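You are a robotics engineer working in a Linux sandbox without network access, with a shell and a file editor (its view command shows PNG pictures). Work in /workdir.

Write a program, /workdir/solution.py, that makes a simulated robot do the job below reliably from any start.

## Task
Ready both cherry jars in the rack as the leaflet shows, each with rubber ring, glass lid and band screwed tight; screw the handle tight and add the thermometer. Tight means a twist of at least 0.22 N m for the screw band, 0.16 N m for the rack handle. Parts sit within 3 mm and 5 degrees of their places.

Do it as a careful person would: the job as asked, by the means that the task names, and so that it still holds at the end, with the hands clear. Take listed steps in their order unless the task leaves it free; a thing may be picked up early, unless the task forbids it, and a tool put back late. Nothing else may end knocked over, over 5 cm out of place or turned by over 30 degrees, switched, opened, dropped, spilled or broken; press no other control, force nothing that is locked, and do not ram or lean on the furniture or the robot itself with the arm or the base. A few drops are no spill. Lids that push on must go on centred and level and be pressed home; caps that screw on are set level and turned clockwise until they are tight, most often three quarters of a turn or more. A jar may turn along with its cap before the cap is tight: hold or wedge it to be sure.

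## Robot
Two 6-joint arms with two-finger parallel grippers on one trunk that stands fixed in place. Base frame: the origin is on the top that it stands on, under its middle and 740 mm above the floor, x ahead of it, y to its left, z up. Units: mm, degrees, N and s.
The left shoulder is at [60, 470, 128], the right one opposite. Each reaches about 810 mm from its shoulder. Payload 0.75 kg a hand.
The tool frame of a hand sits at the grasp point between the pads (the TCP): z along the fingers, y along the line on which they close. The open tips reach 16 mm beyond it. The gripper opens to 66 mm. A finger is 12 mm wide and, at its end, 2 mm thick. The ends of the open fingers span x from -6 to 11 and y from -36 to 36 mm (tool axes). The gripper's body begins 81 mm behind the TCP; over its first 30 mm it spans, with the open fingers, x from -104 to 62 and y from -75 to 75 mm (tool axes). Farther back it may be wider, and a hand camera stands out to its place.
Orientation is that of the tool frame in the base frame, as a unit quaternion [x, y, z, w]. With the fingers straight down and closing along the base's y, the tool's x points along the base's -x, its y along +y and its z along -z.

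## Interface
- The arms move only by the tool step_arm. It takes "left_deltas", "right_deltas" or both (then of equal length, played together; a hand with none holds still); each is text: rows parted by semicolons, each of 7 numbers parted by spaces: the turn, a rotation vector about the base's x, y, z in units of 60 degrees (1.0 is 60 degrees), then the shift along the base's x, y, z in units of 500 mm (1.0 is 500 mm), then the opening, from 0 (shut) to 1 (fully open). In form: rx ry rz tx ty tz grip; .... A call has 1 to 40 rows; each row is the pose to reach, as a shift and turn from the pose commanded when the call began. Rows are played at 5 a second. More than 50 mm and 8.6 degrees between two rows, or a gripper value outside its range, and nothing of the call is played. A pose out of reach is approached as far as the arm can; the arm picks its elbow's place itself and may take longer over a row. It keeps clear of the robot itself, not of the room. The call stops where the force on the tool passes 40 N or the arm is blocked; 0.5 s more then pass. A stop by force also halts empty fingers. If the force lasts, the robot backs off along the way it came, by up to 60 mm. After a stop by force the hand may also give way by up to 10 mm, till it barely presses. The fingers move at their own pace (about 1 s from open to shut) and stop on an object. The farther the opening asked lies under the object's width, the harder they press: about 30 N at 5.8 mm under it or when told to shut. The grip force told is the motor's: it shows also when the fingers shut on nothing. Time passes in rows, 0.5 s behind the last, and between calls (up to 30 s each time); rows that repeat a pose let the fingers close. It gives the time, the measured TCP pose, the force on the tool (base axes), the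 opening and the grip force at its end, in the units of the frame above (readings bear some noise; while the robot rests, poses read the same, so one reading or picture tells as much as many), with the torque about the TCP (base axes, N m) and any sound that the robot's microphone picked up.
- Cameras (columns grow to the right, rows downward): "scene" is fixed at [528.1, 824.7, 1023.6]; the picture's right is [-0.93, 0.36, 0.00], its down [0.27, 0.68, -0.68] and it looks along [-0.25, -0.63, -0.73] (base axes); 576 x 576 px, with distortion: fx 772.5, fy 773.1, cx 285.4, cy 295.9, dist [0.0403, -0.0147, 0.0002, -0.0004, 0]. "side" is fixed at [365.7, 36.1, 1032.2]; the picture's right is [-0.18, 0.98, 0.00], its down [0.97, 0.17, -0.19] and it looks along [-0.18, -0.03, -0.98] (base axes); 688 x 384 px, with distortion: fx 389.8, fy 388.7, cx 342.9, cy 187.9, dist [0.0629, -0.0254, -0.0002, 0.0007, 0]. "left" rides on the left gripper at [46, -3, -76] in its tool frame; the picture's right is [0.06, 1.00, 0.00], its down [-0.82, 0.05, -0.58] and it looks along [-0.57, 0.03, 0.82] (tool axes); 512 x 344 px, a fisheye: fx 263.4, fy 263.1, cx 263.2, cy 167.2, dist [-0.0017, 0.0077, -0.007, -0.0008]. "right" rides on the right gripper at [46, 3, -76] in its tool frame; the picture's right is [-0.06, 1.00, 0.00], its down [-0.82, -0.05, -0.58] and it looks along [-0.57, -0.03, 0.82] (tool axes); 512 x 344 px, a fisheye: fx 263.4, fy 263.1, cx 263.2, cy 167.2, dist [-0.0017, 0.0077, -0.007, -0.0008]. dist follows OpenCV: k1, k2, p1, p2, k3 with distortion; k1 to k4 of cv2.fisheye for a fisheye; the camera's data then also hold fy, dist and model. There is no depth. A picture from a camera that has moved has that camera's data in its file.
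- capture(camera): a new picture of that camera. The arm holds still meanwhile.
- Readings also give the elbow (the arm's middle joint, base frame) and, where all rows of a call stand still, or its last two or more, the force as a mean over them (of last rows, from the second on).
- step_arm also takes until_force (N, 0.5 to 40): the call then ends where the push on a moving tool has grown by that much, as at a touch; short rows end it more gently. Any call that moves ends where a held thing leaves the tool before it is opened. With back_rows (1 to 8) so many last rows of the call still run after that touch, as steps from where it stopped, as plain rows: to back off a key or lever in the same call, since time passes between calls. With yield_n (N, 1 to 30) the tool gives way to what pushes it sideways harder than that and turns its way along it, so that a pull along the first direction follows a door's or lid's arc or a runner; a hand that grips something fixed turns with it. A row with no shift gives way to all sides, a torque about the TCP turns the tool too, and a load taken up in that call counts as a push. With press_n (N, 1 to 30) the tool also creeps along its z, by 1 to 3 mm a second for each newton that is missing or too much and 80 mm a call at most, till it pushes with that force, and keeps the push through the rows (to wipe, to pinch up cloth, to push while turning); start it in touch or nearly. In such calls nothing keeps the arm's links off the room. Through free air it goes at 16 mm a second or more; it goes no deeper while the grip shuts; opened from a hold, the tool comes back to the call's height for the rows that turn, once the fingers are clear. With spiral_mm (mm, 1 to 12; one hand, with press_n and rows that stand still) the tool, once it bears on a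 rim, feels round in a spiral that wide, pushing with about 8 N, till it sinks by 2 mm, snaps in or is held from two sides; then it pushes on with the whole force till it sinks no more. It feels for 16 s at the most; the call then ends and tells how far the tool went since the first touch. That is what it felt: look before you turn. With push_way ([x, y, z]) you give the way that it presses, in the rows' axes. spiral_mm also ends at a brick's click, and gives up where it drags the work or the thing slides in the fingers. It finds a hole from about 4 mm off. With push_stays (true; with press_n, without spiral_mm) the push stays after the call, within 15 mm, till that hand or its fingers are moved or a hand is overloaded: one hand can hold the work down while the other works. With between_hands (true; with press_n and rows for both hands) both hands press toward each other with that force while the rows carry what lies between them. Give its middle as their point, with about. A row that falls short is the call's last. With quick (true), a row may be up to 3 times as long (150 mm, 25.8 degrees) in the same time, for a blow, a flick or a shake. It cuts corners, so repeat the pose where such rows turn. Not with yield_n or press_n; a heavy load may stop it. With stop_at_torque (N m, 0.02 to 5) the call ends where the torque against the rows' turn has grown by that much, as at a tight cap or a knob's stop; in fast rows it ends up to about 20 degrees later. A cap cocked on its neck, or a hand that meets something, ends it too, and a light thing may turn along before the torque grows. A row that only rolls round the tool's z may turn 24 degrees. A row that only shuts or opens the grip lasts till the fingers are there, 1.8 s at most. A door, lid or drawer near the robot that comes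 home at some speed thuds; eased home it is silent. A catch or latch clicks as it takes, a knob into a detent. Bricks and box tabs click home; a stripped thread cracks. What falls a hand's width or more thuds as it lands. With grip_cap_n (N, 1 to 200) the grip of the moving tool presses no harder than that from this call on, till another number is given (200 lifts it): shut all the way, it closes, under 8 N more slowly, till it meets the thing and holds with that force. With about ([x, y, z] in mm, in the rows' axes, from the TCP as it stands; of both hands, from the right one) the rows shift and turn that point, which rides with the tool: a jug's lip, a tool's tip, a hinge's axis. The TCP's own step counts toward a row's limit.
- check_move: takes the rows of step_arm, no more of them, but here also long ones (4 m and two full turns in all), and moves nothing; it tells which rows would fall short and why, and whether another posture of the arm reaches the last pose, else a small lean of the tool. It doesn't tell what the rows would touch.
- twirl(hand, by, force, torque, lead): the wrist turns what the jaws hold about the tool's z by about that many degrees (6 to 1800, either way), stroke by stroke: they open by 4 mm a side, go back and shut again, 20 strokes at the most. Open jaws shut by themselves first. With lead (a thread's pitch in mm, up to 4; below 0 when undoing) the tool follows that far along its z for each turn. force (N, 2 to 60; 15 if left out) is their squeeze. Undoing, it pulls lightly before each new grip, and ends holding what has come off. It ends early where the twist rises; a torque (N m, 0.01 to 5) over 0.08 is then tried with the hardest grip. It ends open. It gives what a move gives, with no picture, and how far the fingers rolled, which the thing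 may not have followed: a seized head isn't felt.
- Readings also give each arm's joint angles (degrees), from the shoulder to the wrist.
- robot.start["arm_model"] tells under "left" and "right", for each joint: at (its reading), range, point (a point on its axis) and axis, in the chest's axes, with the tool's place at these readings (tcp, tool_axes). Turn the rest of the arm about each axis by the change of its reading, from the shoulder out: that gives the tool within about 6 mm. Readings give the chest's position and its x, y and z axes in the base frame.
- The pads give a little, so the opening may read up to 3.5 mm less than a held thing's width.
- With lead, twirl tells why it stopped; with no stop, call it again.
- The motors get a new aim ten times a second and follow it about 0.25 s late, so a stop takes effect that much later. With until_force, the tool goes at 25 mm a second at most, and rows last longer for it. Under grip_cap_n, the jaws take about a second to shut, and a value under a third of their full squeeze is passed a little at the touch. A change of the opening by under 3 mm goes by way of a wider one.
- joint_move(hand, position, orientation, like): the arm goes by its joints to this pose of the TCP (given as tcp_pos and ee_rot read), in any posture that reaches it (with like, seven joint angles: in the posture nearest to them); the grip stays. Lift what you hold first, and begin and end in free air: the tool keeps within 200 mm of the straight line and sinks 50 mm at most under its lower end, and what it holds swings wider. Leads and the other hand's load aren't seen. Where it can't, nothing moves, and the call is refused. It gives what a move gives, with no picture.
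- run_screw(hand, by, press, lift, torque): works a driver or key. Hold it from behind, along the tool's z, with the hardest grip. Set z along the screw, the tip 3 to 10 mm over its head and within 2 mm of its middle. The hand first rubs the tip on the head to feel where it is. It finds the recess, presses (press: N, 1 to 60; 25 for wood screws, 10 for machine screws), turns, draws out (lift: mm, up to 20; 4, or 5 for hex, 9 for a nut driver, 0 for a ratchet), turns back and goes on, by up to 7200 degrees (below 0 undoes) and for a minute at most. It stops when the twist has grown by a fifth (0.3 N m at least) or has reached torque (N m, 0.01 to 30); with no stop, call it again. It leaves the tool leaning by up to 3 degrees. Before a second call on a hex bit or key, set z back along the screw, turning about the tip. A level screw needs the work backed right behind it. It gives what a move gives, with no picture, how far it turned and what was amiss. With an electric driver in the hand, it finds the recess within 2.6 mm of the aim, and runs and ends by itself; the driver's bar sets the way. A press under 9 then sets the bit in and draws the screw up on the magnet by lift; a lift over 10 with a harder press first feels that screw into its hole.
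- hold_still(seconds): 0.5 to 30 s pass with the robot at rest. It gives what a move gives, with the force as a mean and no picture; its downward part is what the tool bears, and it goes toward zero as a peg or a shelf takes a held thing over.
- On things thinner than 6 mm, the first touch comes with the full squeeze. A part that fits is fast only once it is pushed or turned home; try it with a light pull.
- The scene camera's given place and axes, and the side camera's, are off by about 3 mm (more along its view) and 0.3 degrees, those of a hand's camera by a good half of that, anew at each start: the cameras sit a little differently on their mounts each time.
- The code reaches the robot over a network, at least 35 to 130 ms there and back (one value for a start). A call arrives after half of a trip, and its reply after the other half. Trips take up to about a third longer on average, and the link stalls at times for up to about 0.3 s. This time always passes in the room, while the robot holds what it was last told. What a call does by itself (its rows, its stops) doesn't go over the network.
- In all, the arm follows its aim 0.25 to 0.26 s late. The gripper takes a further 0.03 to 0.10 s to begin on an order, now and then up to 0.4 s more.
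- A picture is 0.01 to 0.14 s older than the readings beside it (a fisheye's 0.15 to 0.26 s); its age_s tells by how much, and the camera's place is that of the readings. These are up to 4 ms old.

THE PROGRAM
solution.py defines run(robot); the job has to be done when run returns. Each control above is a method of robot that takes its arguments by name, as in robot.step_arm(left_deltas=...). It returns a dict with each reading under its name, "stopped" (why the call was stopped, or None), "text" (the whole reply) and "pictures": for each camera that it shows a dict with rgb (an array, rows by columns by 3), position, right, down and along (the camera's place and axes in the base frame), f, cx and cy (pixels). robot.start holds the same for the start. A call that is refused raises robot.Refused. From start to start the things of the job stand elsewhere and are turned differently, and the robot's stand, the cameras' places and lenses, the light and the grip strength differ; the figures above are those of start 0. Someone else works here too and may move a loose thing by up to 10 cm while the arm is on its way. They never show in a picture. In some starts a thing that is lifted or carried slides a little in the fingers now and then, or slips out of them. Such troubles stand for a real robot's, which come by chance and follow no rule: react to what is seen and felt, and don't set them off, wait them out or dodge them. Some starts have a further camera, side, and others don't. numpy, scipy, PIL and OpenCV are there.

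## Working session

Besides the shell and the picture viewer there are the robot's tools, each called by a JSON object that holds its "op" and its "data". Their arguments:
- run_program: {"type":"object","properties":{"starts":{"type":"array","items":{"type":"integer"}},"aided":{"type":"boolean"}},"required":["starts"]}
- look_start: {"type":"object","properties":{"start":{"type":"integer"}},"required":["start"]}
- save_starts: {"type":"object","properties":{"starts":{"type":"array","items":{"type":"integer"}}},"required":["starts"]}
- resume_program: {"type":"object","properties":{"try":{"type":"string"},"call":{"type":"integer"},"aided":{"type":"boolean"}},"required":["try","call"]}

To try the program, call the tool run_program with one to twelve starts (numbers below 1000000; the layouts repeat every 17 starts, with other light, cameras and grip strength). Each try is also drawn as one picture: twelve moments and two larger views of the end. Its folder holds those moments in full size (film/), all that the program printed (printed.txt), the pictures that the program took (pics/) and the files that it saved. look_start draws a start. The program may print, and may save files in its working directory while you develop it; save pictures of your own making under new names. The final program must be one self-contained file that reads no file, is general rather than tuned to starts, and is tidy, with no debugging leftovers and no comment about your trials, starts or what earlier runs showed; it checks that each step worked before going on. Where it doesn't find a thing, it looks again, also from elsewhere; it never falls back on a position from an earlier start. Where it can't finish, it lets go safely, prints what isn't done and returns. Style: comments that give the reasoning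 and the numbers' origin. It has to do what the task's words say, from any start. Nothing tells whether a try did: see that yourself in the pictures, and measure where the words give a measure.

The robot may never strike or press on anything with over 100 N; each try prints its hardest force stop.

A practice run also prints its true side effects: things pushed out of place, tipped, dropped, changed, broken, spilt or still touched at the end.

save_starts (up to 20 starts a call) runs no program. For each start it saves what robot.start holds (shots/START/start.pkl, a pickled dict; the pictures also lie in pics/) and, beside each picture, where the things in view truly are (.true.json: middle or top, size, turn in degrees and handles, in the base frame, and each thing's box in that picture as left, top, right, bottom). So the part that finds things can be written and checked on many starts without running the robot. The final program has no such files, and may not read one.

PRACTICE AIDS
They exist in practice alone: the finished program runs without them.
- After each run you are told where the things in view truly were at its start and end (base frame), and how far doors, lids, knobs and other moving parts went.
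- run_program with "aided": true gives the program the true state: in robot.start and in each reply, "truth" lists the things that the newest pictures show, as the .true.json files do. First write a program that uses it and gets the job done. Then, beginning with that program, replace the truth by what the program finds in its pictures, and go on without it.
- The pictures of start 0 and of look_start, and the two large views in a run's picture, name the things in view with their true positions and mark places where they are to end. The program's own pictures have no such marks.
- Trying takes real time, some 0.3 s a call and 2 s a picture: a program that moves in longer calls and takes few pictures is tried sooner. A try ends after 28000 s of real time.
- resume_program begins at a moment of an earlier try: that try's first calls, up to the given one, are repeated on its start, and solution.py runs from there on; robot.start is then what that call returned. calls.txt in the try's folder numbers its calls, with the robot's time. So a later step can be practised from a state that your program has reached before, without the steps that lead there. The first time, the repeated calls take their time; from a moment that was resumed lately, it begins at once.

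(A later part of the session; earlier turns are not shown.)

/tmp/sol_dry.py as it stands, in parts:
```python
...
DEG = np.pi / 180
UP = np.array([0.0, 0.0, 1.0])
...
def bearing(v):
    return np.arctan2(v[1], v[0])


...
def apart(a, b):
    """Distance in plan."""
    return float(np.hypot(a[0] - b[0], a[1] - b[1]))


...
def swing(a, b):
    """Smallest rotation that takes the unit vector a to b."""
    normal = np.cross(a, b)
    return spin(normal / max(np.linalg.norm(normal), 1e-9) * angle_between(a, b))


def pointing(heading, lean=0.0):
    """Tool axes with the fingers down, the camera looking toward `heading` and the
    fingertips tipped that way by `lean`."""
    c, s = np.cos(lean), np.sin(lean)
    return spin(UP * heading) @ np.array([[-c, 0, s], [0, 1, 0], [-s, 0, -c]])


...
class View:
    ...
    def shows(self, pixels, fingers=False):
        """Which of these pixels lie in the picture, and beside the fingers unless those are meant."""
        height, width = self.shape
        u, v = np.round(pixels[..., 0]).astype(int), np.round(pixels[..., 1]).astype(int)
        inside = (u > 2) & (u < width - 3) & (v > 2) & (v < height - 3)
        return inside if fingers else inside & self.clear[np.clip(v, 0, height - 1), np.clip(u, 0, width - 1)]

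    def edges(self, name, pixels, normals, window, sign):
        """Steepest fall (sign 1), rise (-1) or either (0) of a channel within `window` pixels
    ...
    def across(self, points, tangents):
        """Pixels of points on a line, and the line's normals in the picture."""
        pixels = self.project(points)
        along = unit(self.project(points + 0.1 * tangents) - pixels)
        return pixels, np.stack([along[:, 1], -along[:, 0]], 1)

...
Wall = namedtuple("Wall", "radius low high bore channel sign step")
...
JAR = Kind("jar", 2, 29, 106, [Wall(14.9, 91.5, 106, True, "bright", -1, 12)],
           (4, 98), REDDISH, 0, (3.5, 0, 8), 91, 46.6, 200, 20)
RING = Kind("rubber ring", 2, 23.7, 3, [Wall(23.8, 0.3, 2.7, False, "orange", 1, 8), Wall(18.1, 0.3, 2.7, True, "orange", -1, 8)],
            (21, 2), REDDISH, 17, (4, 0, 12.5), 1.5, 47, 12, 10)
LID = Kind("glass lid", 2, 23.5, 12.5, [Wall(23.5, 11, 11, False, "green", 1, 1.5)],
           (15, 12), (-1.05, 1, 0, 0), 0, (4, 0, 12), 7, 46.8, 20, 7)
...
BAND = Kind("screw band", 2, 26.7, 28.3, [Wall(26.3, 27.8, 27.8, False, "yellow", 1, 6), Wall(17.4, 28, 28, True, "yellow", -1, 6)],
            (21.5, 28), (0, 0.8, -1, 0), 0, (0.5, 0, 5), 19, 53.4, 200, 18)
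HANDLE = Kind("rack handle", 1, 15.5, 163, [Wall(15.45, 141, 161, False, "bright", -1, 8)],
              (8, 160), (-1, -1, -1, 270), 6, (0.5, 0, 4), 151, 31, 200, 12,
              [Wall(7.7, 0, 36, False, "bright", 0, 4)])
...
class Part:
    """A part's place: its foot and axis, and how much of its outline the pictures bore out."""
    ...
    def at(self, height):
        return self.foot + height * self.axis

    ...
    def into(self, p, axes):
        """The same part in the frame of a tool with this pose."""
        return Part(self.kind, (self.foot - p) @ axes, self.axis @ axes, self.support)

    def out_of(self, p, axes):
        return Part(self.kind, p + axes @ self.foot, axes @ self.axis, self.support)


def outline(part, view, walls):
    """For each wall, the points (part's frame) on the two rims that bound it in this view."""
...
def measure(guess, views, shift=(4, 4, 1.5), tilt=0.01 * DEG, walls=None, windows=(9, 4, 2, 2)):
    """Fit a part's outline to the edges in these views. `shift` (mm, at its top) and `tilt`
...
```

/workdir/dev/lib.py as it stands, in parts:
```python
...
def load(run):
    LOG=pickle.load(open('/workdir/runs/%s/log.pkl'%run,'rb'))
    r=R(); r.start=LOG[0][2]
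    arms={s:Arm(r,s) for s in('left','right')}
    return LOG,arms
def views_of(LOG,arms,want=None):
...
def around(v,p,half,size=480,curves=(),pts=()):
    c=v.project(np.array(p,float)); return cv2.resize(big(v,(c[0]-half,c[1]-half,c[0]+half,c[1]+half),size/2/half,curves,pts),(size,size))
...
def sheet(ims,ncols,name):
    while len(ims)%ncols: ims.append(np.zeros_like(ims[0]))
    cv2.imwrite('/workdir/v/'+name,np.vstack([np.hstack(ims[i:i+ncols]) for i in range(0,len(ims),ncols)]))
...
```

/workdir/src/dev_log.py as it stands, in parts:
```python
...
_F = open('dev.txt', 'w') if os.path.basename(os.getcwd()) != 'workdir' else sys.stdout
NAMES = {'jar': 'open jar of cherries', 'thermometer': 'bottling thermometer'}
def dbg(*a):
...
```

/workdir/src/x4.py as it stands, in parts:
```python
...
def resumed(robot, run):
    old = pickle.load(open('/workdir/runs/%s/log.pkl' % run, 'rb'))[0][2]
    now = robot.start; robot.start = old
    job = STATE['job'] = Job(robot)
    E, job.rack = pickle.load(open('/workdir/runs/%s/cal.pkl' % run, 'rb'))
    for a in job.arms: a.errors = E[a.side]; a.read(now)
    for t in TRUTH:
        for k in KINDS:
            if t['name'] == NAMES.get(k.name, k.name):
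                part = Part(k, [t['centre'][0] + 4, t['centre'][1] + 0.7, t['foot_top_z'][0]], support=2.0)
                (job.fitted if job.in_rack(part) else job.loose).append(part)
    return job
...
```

```bash
cd /workdir/dev && cat >> lib.py <<'E'
NAMES = {'jar': 'open jar of cherries', 'thermometer': 'bottling thermometer'}
def getrun(run,want=None):
    LOG,arms=load(run); E,rack=pickle.load(open('/workdir/runs/%s/cal.pkl'%run,'rb'))
    for k in arms: arms[k].errors=E[k]
    return LOG,arms,rack,views_of(LOG,arms,(lambda i:i in want) if want else None)
def drawn(v,part,half=None,size=380,walls=None):
    cs=[part.foot+p@swing(UP,part.axis).T for w,p in outline(part,v,walls or part.kind.walls)]
    c=part.at((walls or part.kind.walls)[0].high); half=half or 263*1.5*part.kind.radius/np.linalg.norm(c-v.p)+6
    im=around(v,c,half,size,cs); cv2.putText(im,'%.2f'%part.support,(2,26),0,.45,(0,255,255)); return im
def resid(v,part,walls=None,window=3):
    out=[]
    for wall,points in outline(part,v,walls or part.kind.walls):
        world=part.foot+points@swing(UP,part.axis).T
        px,n=v.across(world,np.cross(world-part.foot,part.axis)/wall.radius); keep=v.shows(px)
        off,sl=v.edges(wall.channel,px,n,window,wall.sign)
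        ang=(np.arctan2(points[:,1],points[:,0])-bearing(v.p-part.foot))/DEG%360; o=np.argsort(ang)
        out.append('r%.1f: '%wall.radius+' '.join('%d:%.1f/%d'%(ang[k],off[k],sl[k]) for k in o[::3] if keep[k]))
    return '\n   '.join(out)
E
python3 - <<'E'
from lib import *
LOG,arms,rack,V=getrun('009_start2',[238,251,274,327,335,355,380,427,453,438,516,659,635])
print([ (i,LOG[i][2]['left_finger_force'],LOG[i][2]['right_finger_force']) for i in (134,245,349,447,652)])
ims=[]
for i,k,f in [(238,RING,[308.5,-214.8,17.5]),(274,RING,[191.3,49.9,104.5]),(327,RING,[192.2,-83.2,105]),(335,LID,[327.9,61.9,.7]),(380,LID,[191.9,-83,108.5]),(427,LID,[190.3,48.5,108.5]),(438,BAND,[245.8,204.3,1.9])]:
    v=V[i]; p=Part(k,f); m=measure(p,[v],shift=(2,2,0.3)); print(i,k.name,m.foot,m.support,'\n  ',resid(v,m)); ims.append(drawn(v,m))
for i,k,f in [(251,RING,[2.6,0,13.5]),(355,LID,[5.3,.1,15.5]),(453,BAND,[3.3,0,23.3]),(516,BAND,[.5,0,23.3]),(659,HANDLE,[-.5,0,153.3])]:
    v=V[i]; ax=UP@pointing(0,8*DEG if i in(355,453) else 0); m=measure(Part(k,f,ax).out_of(v.tcp,v.tool),[v],shift=(2,2,2),tilt=(1.5 if k.stem else .1)*DEG,walls=k.walls+k.stem); print(i,k.name,m.into(v.tcp,v.tool).foot,m.support,'\n  ',resid(v,m,k.walls+k.stem)); ims.append(drawn(v,m,walls=k.walls+k.stem,half=80))
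sheet(ims,4,'a.png')
E
```

```text
[(134, 0.1, 25.9), (245, 0.0, 12.8), (349, 18.0, 0.0), (447, 26.2, 0.0), (652, 25.8, 0.1)]
238 rubber ring [ 308.57 -214.78   17.41] 0.550561797752809 
   r23.8: 5:-0.9/9 28:-0.9/10 50:-0.5/12 73:-0.7/14 95:0.1/13 118:-0.3/14 140:-0.0/17 163:0.0/19 185:0.1/17 208:-0.1/15 230:-0.1/17 253:-0.4/17 275:-0.4/17 298:-0.0/14 320:0.8/13 343:-0.1/10
   r18.1: 5:1.8/12 28:1.5/11 50:1.2/13 95:1.6/12 118:2.0/10 140:2.0/10 163:1.7/8 185:0.0/0 208:2.2/11 230:2.6/12 253:2.1/14 275:1.9/13 328:1.9/12 350:1.1/11
274 rubber ring [191.28  49.86 104.53] 0.5393258426966292 
   r23.8: 2:0.3/29 25:-0.1/31 47:0.5/21 70:-0.1/34 92:0.0/28 115:-0.2/29 137:0.1/29 160:-0.0/29 182:0.3/27 205:0.4/26 227:0.0/25 250:-0.1/25 272:0.0/28 295:-0.3/24 317:-0.1/29 340:0.3/31
   r18.1: 2:0.0/0 25:2.6/32 47:0.0/0 92:2.5/29 115:0.0/0 137:0.0/0 160:0.7/1 182:1.3/4 205:1.4/6 227:0.0/0 250:1.1/1 272:0.0/0 325:2.6/30 347:0.0/0
327 rubber ring [192.23 -83.16 105.  ] 0.5333333333333333 
   r23.8: 4:0.2/30 27:0.2/26 49:-0.1/29 72:-0.2/26 94:-0.4/26 117:-0.2/27 139:0.2/24 162:0.2/17 184:0.6/16 207:0.3/21 229:-0.3/28 252:-0.4/28 274:-0.3/27 297:-0.3/22 319:0.3/30 342:0.1/29
   r18.1: 4:2.4/28 27:2.4/28 49:0.0/0 94:0.0/0 117:2.1/0 139:0.7/5 162:0.6/5 184:0.7/6 207:0.9/6 229:0.9/3 252:0.0/0 274:0.0/0 319:2.6/31 342:2.5/28
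335 glass lid [327.86  61.85   0.72] 1.0 
   r23.5: 0:-0.0/3 22:-0.3/4 45:-0.1/2 67:0.1/3 90:-0.3/4 112:-0.4/4 135:-0.0/4 157:0.3/4 180:0.5/4 202:0.2/4 225:-0.1/4 247:-0.2/4 270:-0.4/3 292:0.4/3 315:0.0/3 337:0.2/4
380 glass lid [192.05 -83.43 108.34] 0.75 
   r23.5: 6:-0.3/5 28:-2.6/5 51:0.0/0 73:0.2/4 96:-0.7/4 118:-0.3/4 141:0.0/5 163:0.1/5 186:0.3/5 208:0.1/5 231:-0.2/5 253:-0.4/4 276:-0.0/4 298:-0.7/-1 321:0.0/0 343:-0.3/4
427 glass lid [188.6   46.91 108.09] 0.25 
   r23.5: 2:0.3/8 25:-1.8/6 47:0.0/0 70:0.0/0 92:2.2/4 115:0.3/4 137:-1.3/4 160:-2.0/5 182:-2.5/5 205:0.0/0 227:0.0/0 250:0.0/0 272:-1.8/4 295:0.3/4 317:2.2/1 340:-1.6/8
438 screw band [245.77 204.31   1.9 ] 0.8541666666666666 
   r26.3: 2:0.0/0 24:0.5/6 47:0.4/11 69:-0.3/12 92:-0.7/15 114:-0.7/17 137:-0.5/19 159:-0.4/20 182:-0.5/22 204:-0.4/21 227:-0.3/19 249:-0.1/17 272:-0.4/17 294:-0.2/17 317:0.5/16 339:1.0/11
   r17.4: 2:-0.3/16 24:-0.1/16 47:-0.2/17 69:0.4/17 92:0.8/15 114:0.9/14 137:0.5/14 159:0.7/14 182:0.6/11 204:0.7/11 227:1.5/6 249:1.3/2 272:0.5/8 294:0.3/18 317:-0.2/17 339:-0.5/14
251 rubber ring [ 2.89  0.03 12.61] 0.4625 
   r23.8: 1:0.4/25 23:0.1/30 46:0.0/31 68:-0.2/28 113:-1.2/26 136:-1.3/29 158:-0.9/25 181:-0.5/17 203:-0.5/26 226:-0.3/16 248:-0.3/12 316:-0.3/24 338:0.1/30
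   r18.1: 1:0.0/0 23:0.0/0 46:0.0/0 83:2.1/27 106:1.7/25 128:1.3/23 151:0.9/24 173:1.0/25 196:1.3/23 218:1.4/24 241:1.9/25 263:2.1/26 308:0.0/0 331:2.4/7 353:2.5/7
355 glass lid [ 5.62  0.08 14.98] 0.8857142857142857 
   r23.5: 5:0.3/1 28:-0.0/4 50:-0.1/5 118:-0.8/5 140:0.1/4 163:0.3/5 185:0.1/4 208:1.4/9 230:-0.0/10 298:-0.4/4 320:0.0/0 343:-0.8/1
453 screw band [ 3.57  0.02 23.86] 0.4878048780487805 
   r26.3: 5:0.8/7 27:1.4/4 117:-1.2/17 140:-1.3/17 162:-0.6/18 185:-0.0/8 207:-0.3/7 230:-0.8/7 252:-2.0/7 320:-0.0/12 342:0.0/0
   r17.4: 5:-0.4/14 27:0.2/15 50:1.0/16 72:1.6/4 95:1.8/4 117:1.4/4 140:0.1/3 162:1.4/6 185:1.1/6 207:1.3/7 230:1.3/7 252:1.1/9 275:0.4/8 297:-0.8/16 320:-0.6/16 342:-0.8/14
516 screw band [ 0.9   0.18 23.82] 0.6341463414634146 
   r26.3: 1:-0.0/7 23:0.3/7 46:0.4/15 113:-0.4/15 136:-0.0/15 158:0.2/15 181:-0.3/21 203:-0.5/22 226:-1.0/22 248:-1.1/19 316:0.0/18 338:1.2/5
   r17.4: 1:-0.6/10 23:-0.3/12 46:0.3/12 68:1.1/13 91:2.5/5 113:2.4/6 136:2.0/4 158:1.5/4 181:1.2/5 203:1.6/6 226:1.6/8 248:1.8/9 271:0.7/6 293:0.2/16 316:-0.3/13 338:-0.8/12
659 rack handle [ -0.55   1.3  153.25] 0.7777777777777778 
   r15.4: 1:2.4/0 24:-0.0/30 46:0.4/29 114:-0.3/42 136:0.2/43 159:-0.1/22 181:0.2/44 204:0.3/32 226:-0.4/41 316:0.2/37 339:-0.1/42
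   r7.7: 1:0.1/22 24:-0.0/13 46:-0.3/8 69:0.0/0 91:-2.2/19 114:-0.2/23 136:-0.0/27 159:-1.1/1 181:0.7/1 204:2.7/9 226:-0.6/29 249:0.1/24 271:0.5/13 294:-1.2/23 316:0.1/14 339:0.3/27
```

View /workdir/v/a.png

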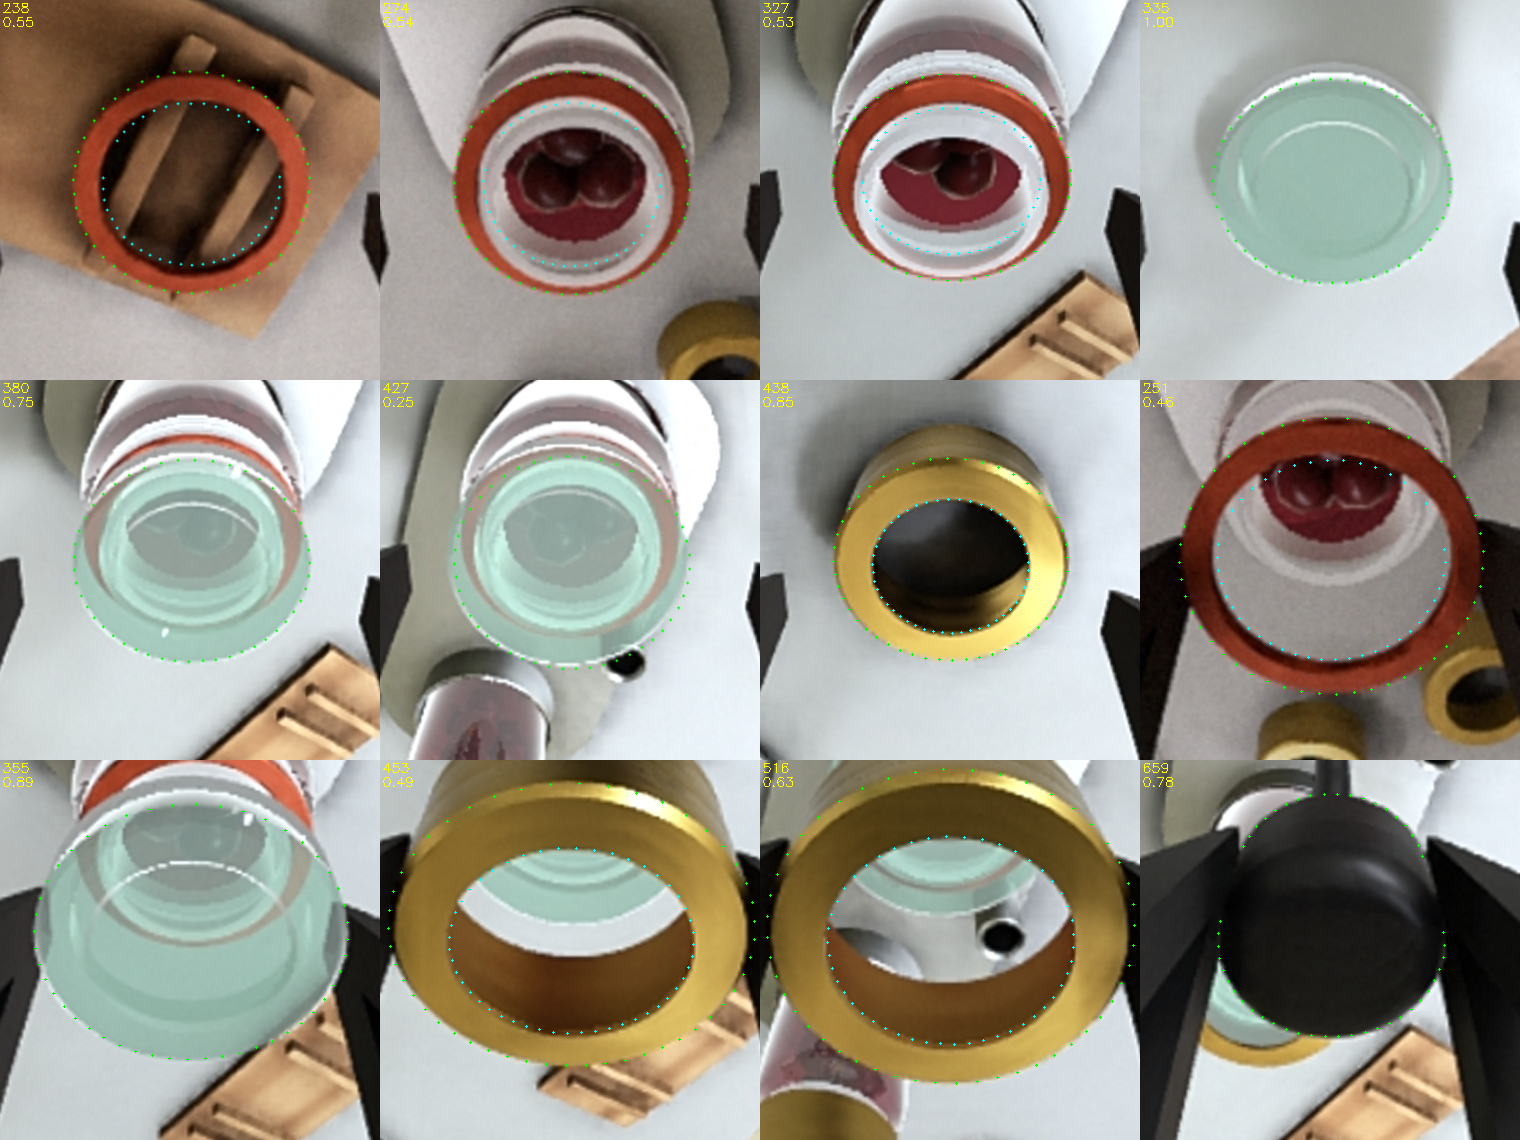

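```bash
cd /workdir/dev && python3 - <<'E'
from lib import *
LOG,arms,rack,V=getrun('009_start2',[238,251,274,287,300,327,383,380,427,430,492,453,438,500,516])
ims=[]
for i,f in [(327,[192.2,-83.2,8]),(380,[191.9,-83,8]),(430,[191.9,-83,8]),(383,[190.3,48.5,8]),(427,[190.3,48.5,8]),(492,[190.3,48.5,8])]:
    v=V[i]; t=min((t for t in v.truth if 'jar' in t['name']),key=lambda t:apart(t['centre'],f))
    A=[Wall(14.9, 91.5, 106, True, "bright", -1, 6)]; B=[Wall(23.7, 96.5, 99, False, "orange", 1, 2)]; C=[Wall(23.5,111.5,111.5,False,"green",1,1.5)]
    for W in (A,B,C,A+B,A+B+C):
        m=measure(Part(JAR,f),[v],shift=(3,3,.5),walls=W); print(i,len(W),W[0].channel,m.foot,'%.2f'%m.support,m.foot[:2]-t['centre'][:2])
    ims.append(drawn(v,m,walls=A+B+C,half=75))
sheet(ims,3,'a.png')
# joint fit of wall sizes
from scipy.optimize import minimize
def cost(kind,walls,items):
    tot=0; zs=[]
    for i,p in items:
        m=measure(p,[V[i]],shift=(2,2,2),walls=walls,windows=(4,2,2)); tot+=m.support; zs.append(m.foot[2]-p.foot[2])
    return round(tot/len(items),2),np.array(zs)
H=lambda i,k,f,l=0:(i,Part(k,f,UP@pointing(0,l*DEG)).out_of(V[i].tcp,V[i].tool))
R=[(238,Part(RING,[308.5,-214.8,16.5])),(287,Part(RING,[282.2,-290.2,16.5])),H(251,RING,[3.5,0,13.4]),H(300,RING,[3.5,0,13.4])]
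for ro,ri in [(23.7,18.7),(23.7,18.9),(23.7,19.1),(23.9,19.1)]:
    for lo,hi in [(.3,2.7),(0,3),(.7,2.3)]: print(ro,ri,lo,cost(RING,[Wall(ro,lo,hi,False,"orange",1,6),Wall(ri,lo,hi,True,"orange",-1,6)],R))
B=[(438,Part(BAND,[245.8,204.3,0])),(500,Part(BAND,[160.7,179.3,0])),H(453,BAND,[3.3,0,23.3],8),H(516,BAND,[.5,0,23.3])]
for ro,zo in [(26.3,27.8),(26.3,27.),(26.5,27.2),(26.1,27.8)]:
  for ri in (17.7,17.95):
    for lo in (28.3,): print(ro,zo,ri,lo,cost(BAND,[Wall(ro,zo,zo,False,"yellow",1,6),Wall(ri,lo,28.3,True,"yellow",-1,6)],B))
E
```

```text
327 1 bright [192.12 -83.18   7.16] 1.00 [ 4.12 -0.18]
327 1 orange [192.18 -83.02   8.95] 1.00 [ 4.18 -0.02]
327 1 green [192.42 -83.11   7.93] 0.04 [ 4.42 -0.11]
327 2 bright [192.15 -82.9    8.74] 0.67 [4.15 0.1 ]
327 3 bright [192.16 -82.91   8.73] 0.44 [4.16 0.09]
380 1 bright [192.83 -86.15   8.09] 0.56 [ 4.83 -3.15]
380 1 orange [192.15 -82.86   9.13] 0.96 [4.15 0.14]
380 1 green [192.03 -83.43   7.83] 0.75 [ 4.03 -0.43]
380 2 bright [192.05 -82.72   9.03] 0.79 [4.05 0.28]
380 3 bright [192.06 -82.96   8.48] 0.68 [4.06 0.04]
430 1 bright [191.96 -82.59   8.68] 0.67 [3.96 0.41]
430 1 orange [192.21 -82.98   9.08] 0.94 [4.21 0.02]
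430 1 green [191.88 -82.84   8.55] 0.67 [3.88 0.16]
430 2 bright [192.13 -82.8    9.  ] 0.80 [4.13 0.2 ]
430 3 bright [192.06 -82.93   8.62] 0.70 [4.06 0.07]
383 1 bright [189.61  49.36   8.71] 1.00 [3.61 0.36]
383 1 orange [190.27  48.83   9.33] 0.98 [ 4.27 -0.17]
383 1 green [190.8   47.01   8.39] 0.12 [ 4.8  -1.99]
383 2 bright [190.12  49.01   8.96] 0.69 [4.12 0.01]
383 3 bright [190.14  49.     8.99] 0.45 [ 4.14 -0.  ]
427 1 bright [187.59  48.65   8.9 ] 0.76 [3.59 0.65]
427 1 orange [187.66  48.04   9.22] 0.88 [3.66 0.04]
427 1 green [188.49  46.74   6.42] 0.33 [ 4.49 -1.26]
427 2 bright [187.59  48.42   9.15] 0.74 [3.59 0.42]
427 3 bright [187.49  48.27   8.17] 0.61 [3.49 0.27]
492 1 bright [187.45  48.47   9.35] 0.95 [3.45 0.47]
492 1 orange [187.89  47.18   8.29] 0.79 [ 3.89 -0.82]
492 1 green [189.62  47.     7.13] 0.17 [ 5.62 -1.  ]
492 2 bright [187.51  48.11   9.16] 0.84 [3.51 0.11]
492 3 bright [187.47  47.96   8.46] 0.60 [ 3.47 -0.04]
23.7 18.7 0.3 (np.float64(0.92), array([1.46, 1.5 , 0.96, 0.62]))
23.7 18.7 0 (np.float64(0.85), array([1.15, 1.25, 0.88, 0.56]))
23.7 18.7 0.7 (np.float64(0.93), array([1.7 , 1.76, 1.05, 0.77]))
23.7 18.9 0.3 (np.float64(0.94), array([1.13, 1.24, 0.64, 0.34]))
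23.7 18.9 0 (np.float64(0.93), array([0.93, 1.03, 0.58, 0.29]))
23.7 18.9 0.7 (np.float64(0.92), array([1.31, 1.45, 0.68, 0.42]))
23.7 19.1 0.3 (np.float64(0.92), array([0.8 , 0.92, 0.28, 0.02]))
23.7 19.1 0 (np.float64(0.94), array([ 0.63,  0.74,  0.27, -0.04]))
23.7 19.1 0.7 (np.float64(0.86), array([1.02, 1.26, 0.27, 0.12]))
23.9 19.1 0.3 (np.float64(0.93), array([ 0.14,  0.26, -0.17, -0.47]))
23.9 19.1 0 (np.float64(0.94), array([-0.05,  0.06, -0.22, -0.51]))
23.9 19.1 0.7 (np.float64(0.91), array([ 0.32,  0.52, -0.15, -0.34]))
26.3 27.8 17.7 28.3 (np.float64(0.73), array([ 1.25,  1.66, -1.13, -0.7 ]))
26.3 27.8 17.95 28.3 (np.float64(0.69), array([ 0.73,  1.55, -1.96, -1.16]))
26.3 27.0 17.7 28.3 (np.float64(0.78), array([ 1.93,  2.32, -0.4 , -0.08]))
26.3 27.0 17.95 28.3 (np.float64(0.72), array([ 1.51,  2.25, -0.91, -0.43]))
26.5 27.2 17.7 28.3 (np.float64(0.78), array([ 1.27,  1.4 , -0.82, -0.59]))
26.5 27.2 17.95 28.3 (np.float64(0.76), array([ 0.79,  1.29, -1.26, -0.95]))
26.1 27.8 17.7 28.3 (np.float64(0.72), array([ 1.71,  2.45, -1.1 , -0.35]))
26.1 27.8 17.95 28.3 (np.float64(0.66), array([ 1.3 ,  2.33, -1.75, -1.33]))
```

View /workdir/v/a.png

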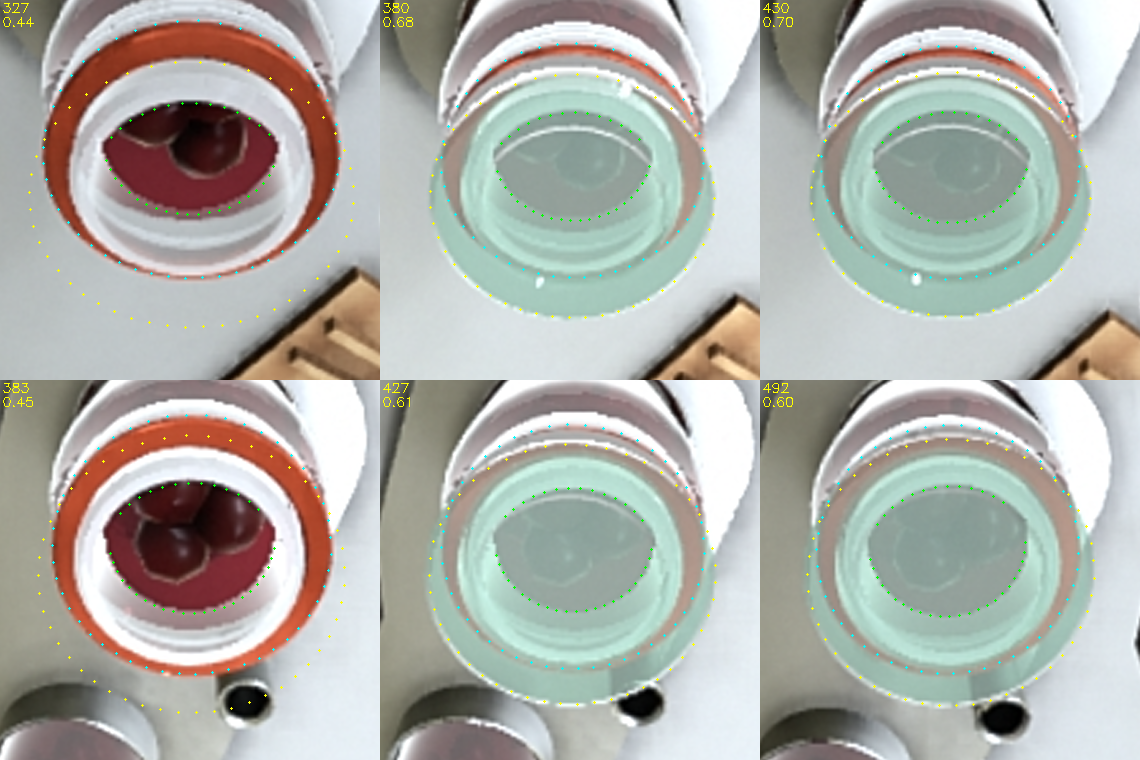

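```bash
cd /workdir; ls; ls src dev; wc -l src/*.py; cat dev/build.sh; cat src/a_head.py src/b_arm.py
```

```text
__pycache__
dev
pics
runs
shots
solution.py
src
start0
v
dev:
ba1.py
ba2.py
ba3.py
ba4.py
base0.py
base1.py
build.sh
c4.py
c5.py
cal2.pkl
cal3.pkl
cal9.pkl
cam.py
crop.py
edge.py
fake.py
fing.py
fr.py
fr2.py
fr3.py
g2.py
g3.py
gj.py
grid.py
holes.py
kin.py
lay.py
lib.py
plot.py
sets.pkl
sh.py
stiff.py
t1.py
t2.py
t3.py
t4.py
t5.py
t6.py
t7.py
tg.py
tv.py

src:
a_head.py
b_arm.py
c_view.py
d_calib.py
dev_log.py
e_parts.py
f_plan.py
g_job.py
x1.py
x2.py
x2b.py
x3.py
x4.py
  106 src/a_head.py
  235 src/b_arm.py
  124 src/c_view.py
  107 src/d_calib.py
   38 src/dev_log.py
  165 src/e_parts.py
  112 src/f_plan.py
  370 src/g_job.py
   69 src/x1.py
   29 src/x2.py
   24 src/x2b.py
   50 src/x3.py
   50 src/x4.py
 1479 total
#!/bin/bash
cd /workdir && cat src/{a_head,b_arm,c_view,d_calib,e_parts,f_plan,dev_log,g_job}.py > solution.py && python3 -m py_compile solution.py
"""Load the boiler rack as its leaflet shows.

Leaflet order: both jars into the cups, a rubber ring on each, a glass lid on each, a band
screwed onto each, the handle screwed onto the stud, the thermometer into its tube.

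The parts fit with about 1 mm of play while the arms' readings are several degrees off. So
each arm first calibrates itself on the drain holes of the empty rack. After that, every part
and its place are measured in the picture of the hand that joins them, where the remaining
errors of the arm cancel.

Units: mm, radians, N and s; base frame unless a comment says otherwise. Sizes of parts and
fingers were measured in hand camera pictures.
"""
from collections import namedtuple

import cv2
import numpy as np
from scipy.ndimage import map_coordinates
from scipy.spatial.transform import Rotation

DEG = np.pi / 180
UP = np.array([0.0, 0.0, 1.0])


class Trouble(Exception):
    """A step did not work out."""


class Slipped(Trouble):
    """The part has left the fingers."""


# ---------------------------------------------------------------- geometry

def spin(vector):
    """Rotation matrix of a rotation vector."""
    return cv2.Rodrigues(np.asarray(vector, float))[0]


def turn_of(matrix):
    """Rotation vector of a rotation matrix."""
    return Rotation.from_matrix(matrix).as_rotvec()


def nearest_rotation(matrix):
    u, _, vt = np.linalg.svd(matrix)
    return u @ vt


def unit(v):
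    return v / np.linalg.norm(v, axis=-1, keepdims=True)


def wrap(angle):
    return (angle + np.pi) % (2 * np.pi) - np.pi


def bearing(v):
    return np.arctan2(v[1], v[0])


def flat(angle):
    """Level unit vector with this bearing."""
    return np.array([np.cos(angle), np.sin(angle), 0.0])


def at_height(p, z):
    return np.array([p[0], p[1], z], float)


def apart(a, b):
    """Distance in plan."""
    return float(np.hypot(a[0] - b[0], a[1] - b[1]))


def angle_between(a, b):
    return float(np.arctan2(np.linalg.norm(np.cross(a, b)), np.dot(a, b)))


def swing(a, b):
    """Smallest rotation that takes the unit vector a to b."""
    normal = np.cross(a, b)
    return spin(normal / max(np.linalg.norm(normal), 1e-9) * angle_between(a, b))


def pointing(heading, lean=0.0):
    """Tool axes with the fingers down, the camera looking toward `heading` and the
    fingertips tipped that way by `lean`."""
    c, s = np.cos(lean), np.sin(lean)
    return spin(UP * heading) @ np.array([[-c, 0, s], [0, 1, 0], [-s, 0, -c]])


def heading_of(axes):
    return bearing(axes[:, 1]) - np.pi / 2


def lean_of(axes):
    return np.arcsin(axes[:, 2] @ flat(heading_of(axes)))


def eased(rows):
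    """Shares of the way done after each row, setting off and ending gently."""
    count = int(1.4 * rows) + 1
    t = np.arange(1, count + 1) / count
    return t - 0.4 * np.sin(2 * np.pi * t) / (2 * np.pi)


# ---------------------------------------------------------------- arms

JOINTS = [0, 1, 3, 4, 5, 6]   # of the seven readings, the third is no joint
FULL_OPEN = 66.0
TIP = 16.0                    # the fingertips reach this far beyond the TCP
STRETCHED = 606.0             # shoulder to wrist, two links of equal length
REACH = 590.0                 # the arm gets unruly beyond this
ROLL_LIMIT = 160 * DEG        # the wrist rolls 175 degrees; keep some for corrections
# Friction: a joint starts to move only once its command leads it by this much.
PLAY = np.array([0.14, 0.8, 0.38, 0.14, 0.17, 0.14]) * DEG
# Joint errors that are not worth a move: each is about 0.3 mm at the fingertips.
NEGLIGIBLE = np.array([0.03, 0.05, 0.04, 0.08, 0.07, 0.3]) * DEG
# Spread of an arm's 15 unknown errors: the zeros of six joints, the sag of shoulder, elbow
# and wrist per N m, the shift (mm) and turn of the camera on its mount.
ERROR_SPREAD = np.r_[np.array([2, 2, 2, 5, 3, 3, 0.1, 0.15, 0.4]) * DEG, [2.5] * 3, [0.2 * DEG] * 3]


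class Arm:
    """One arm: where it truly is, and how to get it to a pose in spite of friction."""

    def __init__(self, robot, side):
        self.robot, self.side = robot, side
        start = robot.start
        model = start["arm_model"][side]
        chest = np.array(start["chest position"])
        self.zero = np.array(model["at"])[JOINTS] * DEG
        self.axes0 = unit(np.array(model["axis"], float)[JOINTS])
        self.points0 = np.array(model["point"])[JOINTS] + chest
        self.tcp0 = np.array(model["tcp"]) + chest
        self.tool0 = nearest_rotation(np.array(model["tool_axes"]).T)
        self.shoulder = self.points0[1]
        self.hand_length = np.linalg.norm(self.tcp0 - self.points0[4])
        self.sign = 1 if self.shoulder[1] > 0 else -1
        # The camera's mount as the task gives it; calibration finds how it sits today.
        picture = start["pictures"][side]
        given = np.array([picture["right"], picture["down"], picture["along"]]).T
        self.mount = np.array([46.5, -2.8 * self.sign, -76.2])
        self.mount_axes = nearest_rotation(self.tool0.T @ given)
        self.errors = np.zeros(15)
        self.lead = np.zeros(6)     # how far the command stands from the middle of the play
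        self.asked_opening = FULL_OPEN
        self.load = None            # the part in the fingers, in the tool frame
        self.read(start)

    def chain(self, q):
        """TCP, tool axes, joint axes and points on them, at these joint angles."""
        turn, shift, axes, points = np.eye(3), np.zeros(3), [], []
        for axis, point, angle in zip(self.axes0, self.points0, q - self.zero):
            axes.append(turn @ axis)
            points.append(turn @ point + shift)
            step = spin(axis * angle)
            shift = shift + turn @ (point - step @ point)
            turn = turn @ step
        return turn @ self.tcp0 + shift, turn @ self.tool0, np.array(axes), np.array(points)

    def miss(self, q, p, axes):
        """How far the pose (p, axes) lies from the one at q, and the Jacobian there."""
        p0, axes0, joint_axes, points = self.chain(q)
        jacobian = np.vstack([np.cross(joint_axes, p0 - points).T, joint_axes.T])
        return np.r_[p - p0, turn_of(axes @ axes0.T)], jacobian

    def read(self, reply):
        """Take over a reply. Joint angles and TCP pose are both rounded, so merge them."""
        side = self.side
        q = np.array(reply[side + "_joint angles"])[JOINTS] * DEG
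        error, jacobian = self.miss(q, np.array(reply[side + "_tcp_pos"]),
                                    Rotation.from_quat(reply[side + "_ee_rot"]).as_matrix())
        weight = 1 / np.array([0.1] * 3 + [0.06 * DEG] * 3)
        self.q = q + np.linalg.lstsq(np.vstack([jacobian * weight[:, None], np.eye(6) / (0.04 * DEG)]),
                                     np.r_[error * weight, np.zeros(6)], rcond=None)[0]
        self.opening = reply[side + "_opening"]
        self.force = np.array(reply[side + "_contact_force"])
        self.torque = np.array(reply[side + "_wrist_torque"])

    def bend(self, q, errors):
        """True joint angles less the read ones: wrong zeros, and sag under the arm's weight."""
        _, _, axes, points = self.chain(q)
        # Rough masses (kg) at elbow, wrist and hand; the calibration scales their effect.
        places, masses = points[[2, 4, 5]], np.array([0.7, 0.5, 0.65])
        result = errors[:6].copy()
        for k, joint in enumerate((1, 2, 4)):
            moment = np.cross(masses[k:] @ (places[k:] - points[joint]), -0.00981 * UP)
            result[joint] += errors[6 + k] * (axes[joint] @ moment)
        return result

    def pose(self, q=None, errors=None):
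        """True TCP and tool axes."""
        q = self.q if q is None else q
        return self.chain(q + self.bend(q, self.errors if errors is None else errors))[:2]

    def camera(self, q=None, errors=None):
        """True place and axes of the hand camera."""
        errors = self.errors if errors is None else errors
        p, axes = self.pose(q, errors)
        return p + axes @ (self.mount + errors[9:12]), axes @ self.mount_axes @ spin(errors[12:])

    def roll_for(self, p, axes):
        """Wrist roll that this pose needs; none when the camera looks away from the shoulder."""
        return wrap(heading_of(axes) - bearing(p - self.shoulder))

    def ceiling(self, p, axes):
        """Greatest height that the TCP reaches over p with these axes."""
        wrist = p - self.hand_length * axes[:, 2]
        rise = np.sqrt(max(REACH ** 2 - apart(wrist, self.shoulder) ** 2, 0))
        return self.shoulder[2] + rise + self.hand_length * axes[2, 2]

    def reaches(self, p, axes):
        to_wrist = p - self.hand_length * axes[:, 2] - self.shoulder
        span, out = np.linalg.norm(to_wrist), np.hypot(*to_wrist[:2])
        # Nearer than 135 mm, the hand would stand on the arm's own foot.
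        if span > REACH + 0.5 or out < 135 or abs(self.roll_for(p, axes)) > ROLL_LIMIT:
            return False
        slope = np.arctan2(to_wrist[2], out) - np.arccos(span / STRETCHED)
        forearm = np.cos(slope) * flat(bearing(to_wrist)) + np.sin(slope) * UP
        # The wrist bends 126 degrees at most, and must not come straight.
        return 15 * DEG < angle_between(forearm, axes[:, 2]) < 120 * DEG

    def joints_for(self, p, axes, near=None):
        """Joint readings at which the tool truly has this pose (elbow up)."""
        if near is None:
            sense = self.axes0[0, 2]
            waist = self.zero[0] + sense * wrap(bearing(p - self.shoulder) - bearing(self.points0[4] - self.shoulder))
            near = np.array([waist, 10 * DEG, 75 * DEG, 0, 95 * DEG, -sense * self.roll_for(p, axes)])
        q = near.copy()
        for _ in range(40):
            error, jacobian = self.miss(q + self.bend(q, self.errors), p, axes)
            step = np.linalg.solve(jacobian, error)
            q += step * min(1, 0.4 / max(abs(step).max(), 1e-9))
            if abs(step).max() < 1e-4:
                return q
        raise Trouble("a pose is out of the %s arm's reach" % self.side)

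    def call(self, rows, **options):
        """One step_arm call; rows are (rotation vector, shift) from the commanded pose."""
        grip = self.asked_opening / FULL_OPEN
        text = ";".join(" ".join("%.6f" % v for v in (*(turn / (60 * DEG)), *(shift / 500), grip))
                        for turn, shift in rows)
        reply = self.robot.step_arm(**{self.side + "_deltas": text}, **options)
        self.read(reply)
        return reply

    def play(self, path, **options):
        """Run through these joint readings, one a row. Where a joint turns round, its
        command first jumps across the play, so that the tool keeps to the path."""
        begin, lead, expected = self.q, self.lead.copy(), self.q.copy()
        commands, way = [begin + lead], np.zeros(6)
        for q in path:
            moves = abs(q - expected) > NEGLIGIBLE
            way = np.where(moves, np.sign(q - expected), way)
            lead = np.where(moves, way * np.maximum(PLAY, way * lead), lead)
            expected = np.where(moves, q, expected)
            commands.append(expected + lead)
        poses = [self.chain(commands[0])[:2]]
        for a, b in zip(commands, commands[1:]):
            p, axes = self.chain(b)[:2]
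            # A row may be 50 mm and 8.6 degrees long.
            size = max(np.linalg.norm(p - poses[-1][0]) / 46, np.linalg.norm(turn_of(axes @ poses[-1][1].T)) / (8 * DEG))
            poses += [self.chain(q)[:2] for q in np.linspace(a, b, int(size) + 2)[1:]]
        # Short calls keep each one's turn under half a circle, where it is unambiguous.
        for k in range(0, len(poses) - 1, 21):
            p0, axes0 = poses[k]
            reply = self.call([(turn_of(axes @ axes0.T), p - p0) for p, axes in poses[k + 1:k + 22]], **options)
            if reply["stopped"]:
                self.lead = np.zeros(6)
                return reply
        # A joint that has moved stands at the edge of its play; one that stuck needs more lead.
        moved = (way != 0) & (abs(self.q - begin) > 1.5 * NEGLIGIBLE)
        self.lead = np.where(moved, way * PLAY, np.clip(commands[-1] - self.q, -2.5 * PLAY, 2.5 * PLAY))
        return reply

    def follow(self, poses):
        """Run through these true poses, one a row."""
        path = [self.q]
        for p, axes in poses:
            path.append(self.joints_for(p, axes, path[-1]))
        self.check(self.play(path[1:]))

    def check(self, reply):
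        if reply["stopped"]:
            raise Trouble("the %s arm was stopped: %s" % (self.side, reply["stopped"]))

    def go(self, p, axes, pace=25.0):
        """Straight to a pose, about `pace` mm a row. It ends within some 2 mm."""
        p0, axes0 = self.pose()
        turn = turn_of(axes @ axes0.T)
        rows = max(np.linalg.norm(p - p0) / pace, np.linalg.norm(turn) / (6 * DEG))
        self.follow([(p0 + t * (p - p0), spin(t * turn) @ axes0) for t in eased(rows)])

    def rise(self, by, pace=12.0):
        p, axes = self.pose()
        self.go(at_height(p, max(p[2], min(p[2] + by, self.ceiling(p, axes)))), axes, pace)

    def where(self, point):
        """A point of the tool frame in the base frame."""
        p, axes = self.pose()
        return p + axes @ point

    def nudge(self, shift):
        """Shift the command a little, without regard to friction."""
        before = self.q
        asked = np.linalg.solve(self.miss(before, *self.chain(before)[:2])[1], np.r_[shift, 0, 0, 0])
        reply = self.call([(np.zeros(3), shift)] * 2)
        self.lead = np.clip(self.lead + asked - (self.q - before), -2 * PLAY, 2 * PLAY)
        self.check(reply)

    def lower(self, point, goal, within, slack=0.0, step=3.0):
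        """Let a point of the tool down onto `goal` in short steps, steering it to `within` mm
        of the plumb line but leaving `slack` mm alone. False if something stops it first."""
        owed = 0.0      # descent that was asked for and has not come; each mm presses with 0.5 N
        for _ in range(40):
            now = self.where(point)
            left, off = now[2] - goal[2], apart(now, goal)
            if left < 0.6 and off < within:
                return True
            # Come down slowly while still off the line: joints that move are easier to steer.
            down = np.clip(1.2 * left, 0, step if off < within + 0.25 * left else step / 3)
            aside = at_height(goal - now, 0) * 0.8 * max(1 - slack / max(off, 1e-6), 0)
            self.nudge(aside - down * UP)
            # In free air friction swallows up to half of a step.
            owed = max(owed + down - 2.5 * max(now[2] - self.where(point)[2], 0), 0)
            dbg('   lower', self.where(point) - goal, 'owed %.1f' % owed, self.force)
            if owed > 7.5:
                self.nudge(0.6 * owed * UP)
                return False
        return left < 2

    def grip(self, opening, **options):
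        self.asked_opening = float(np.clip(opening, 0, FULL_OPEN))
        return self.call([(np.zeros(3), np.zeros(3))] * 2, **options)

    def look(self):
        # The picture is up to 0.26 s older than the readings, so come to rest first.
        self.call([(np.zeros(3), np.zeros(3))] * 3)
        return View(self.robot.capture(camera=self.side)["pictures"][self.side], self)
```

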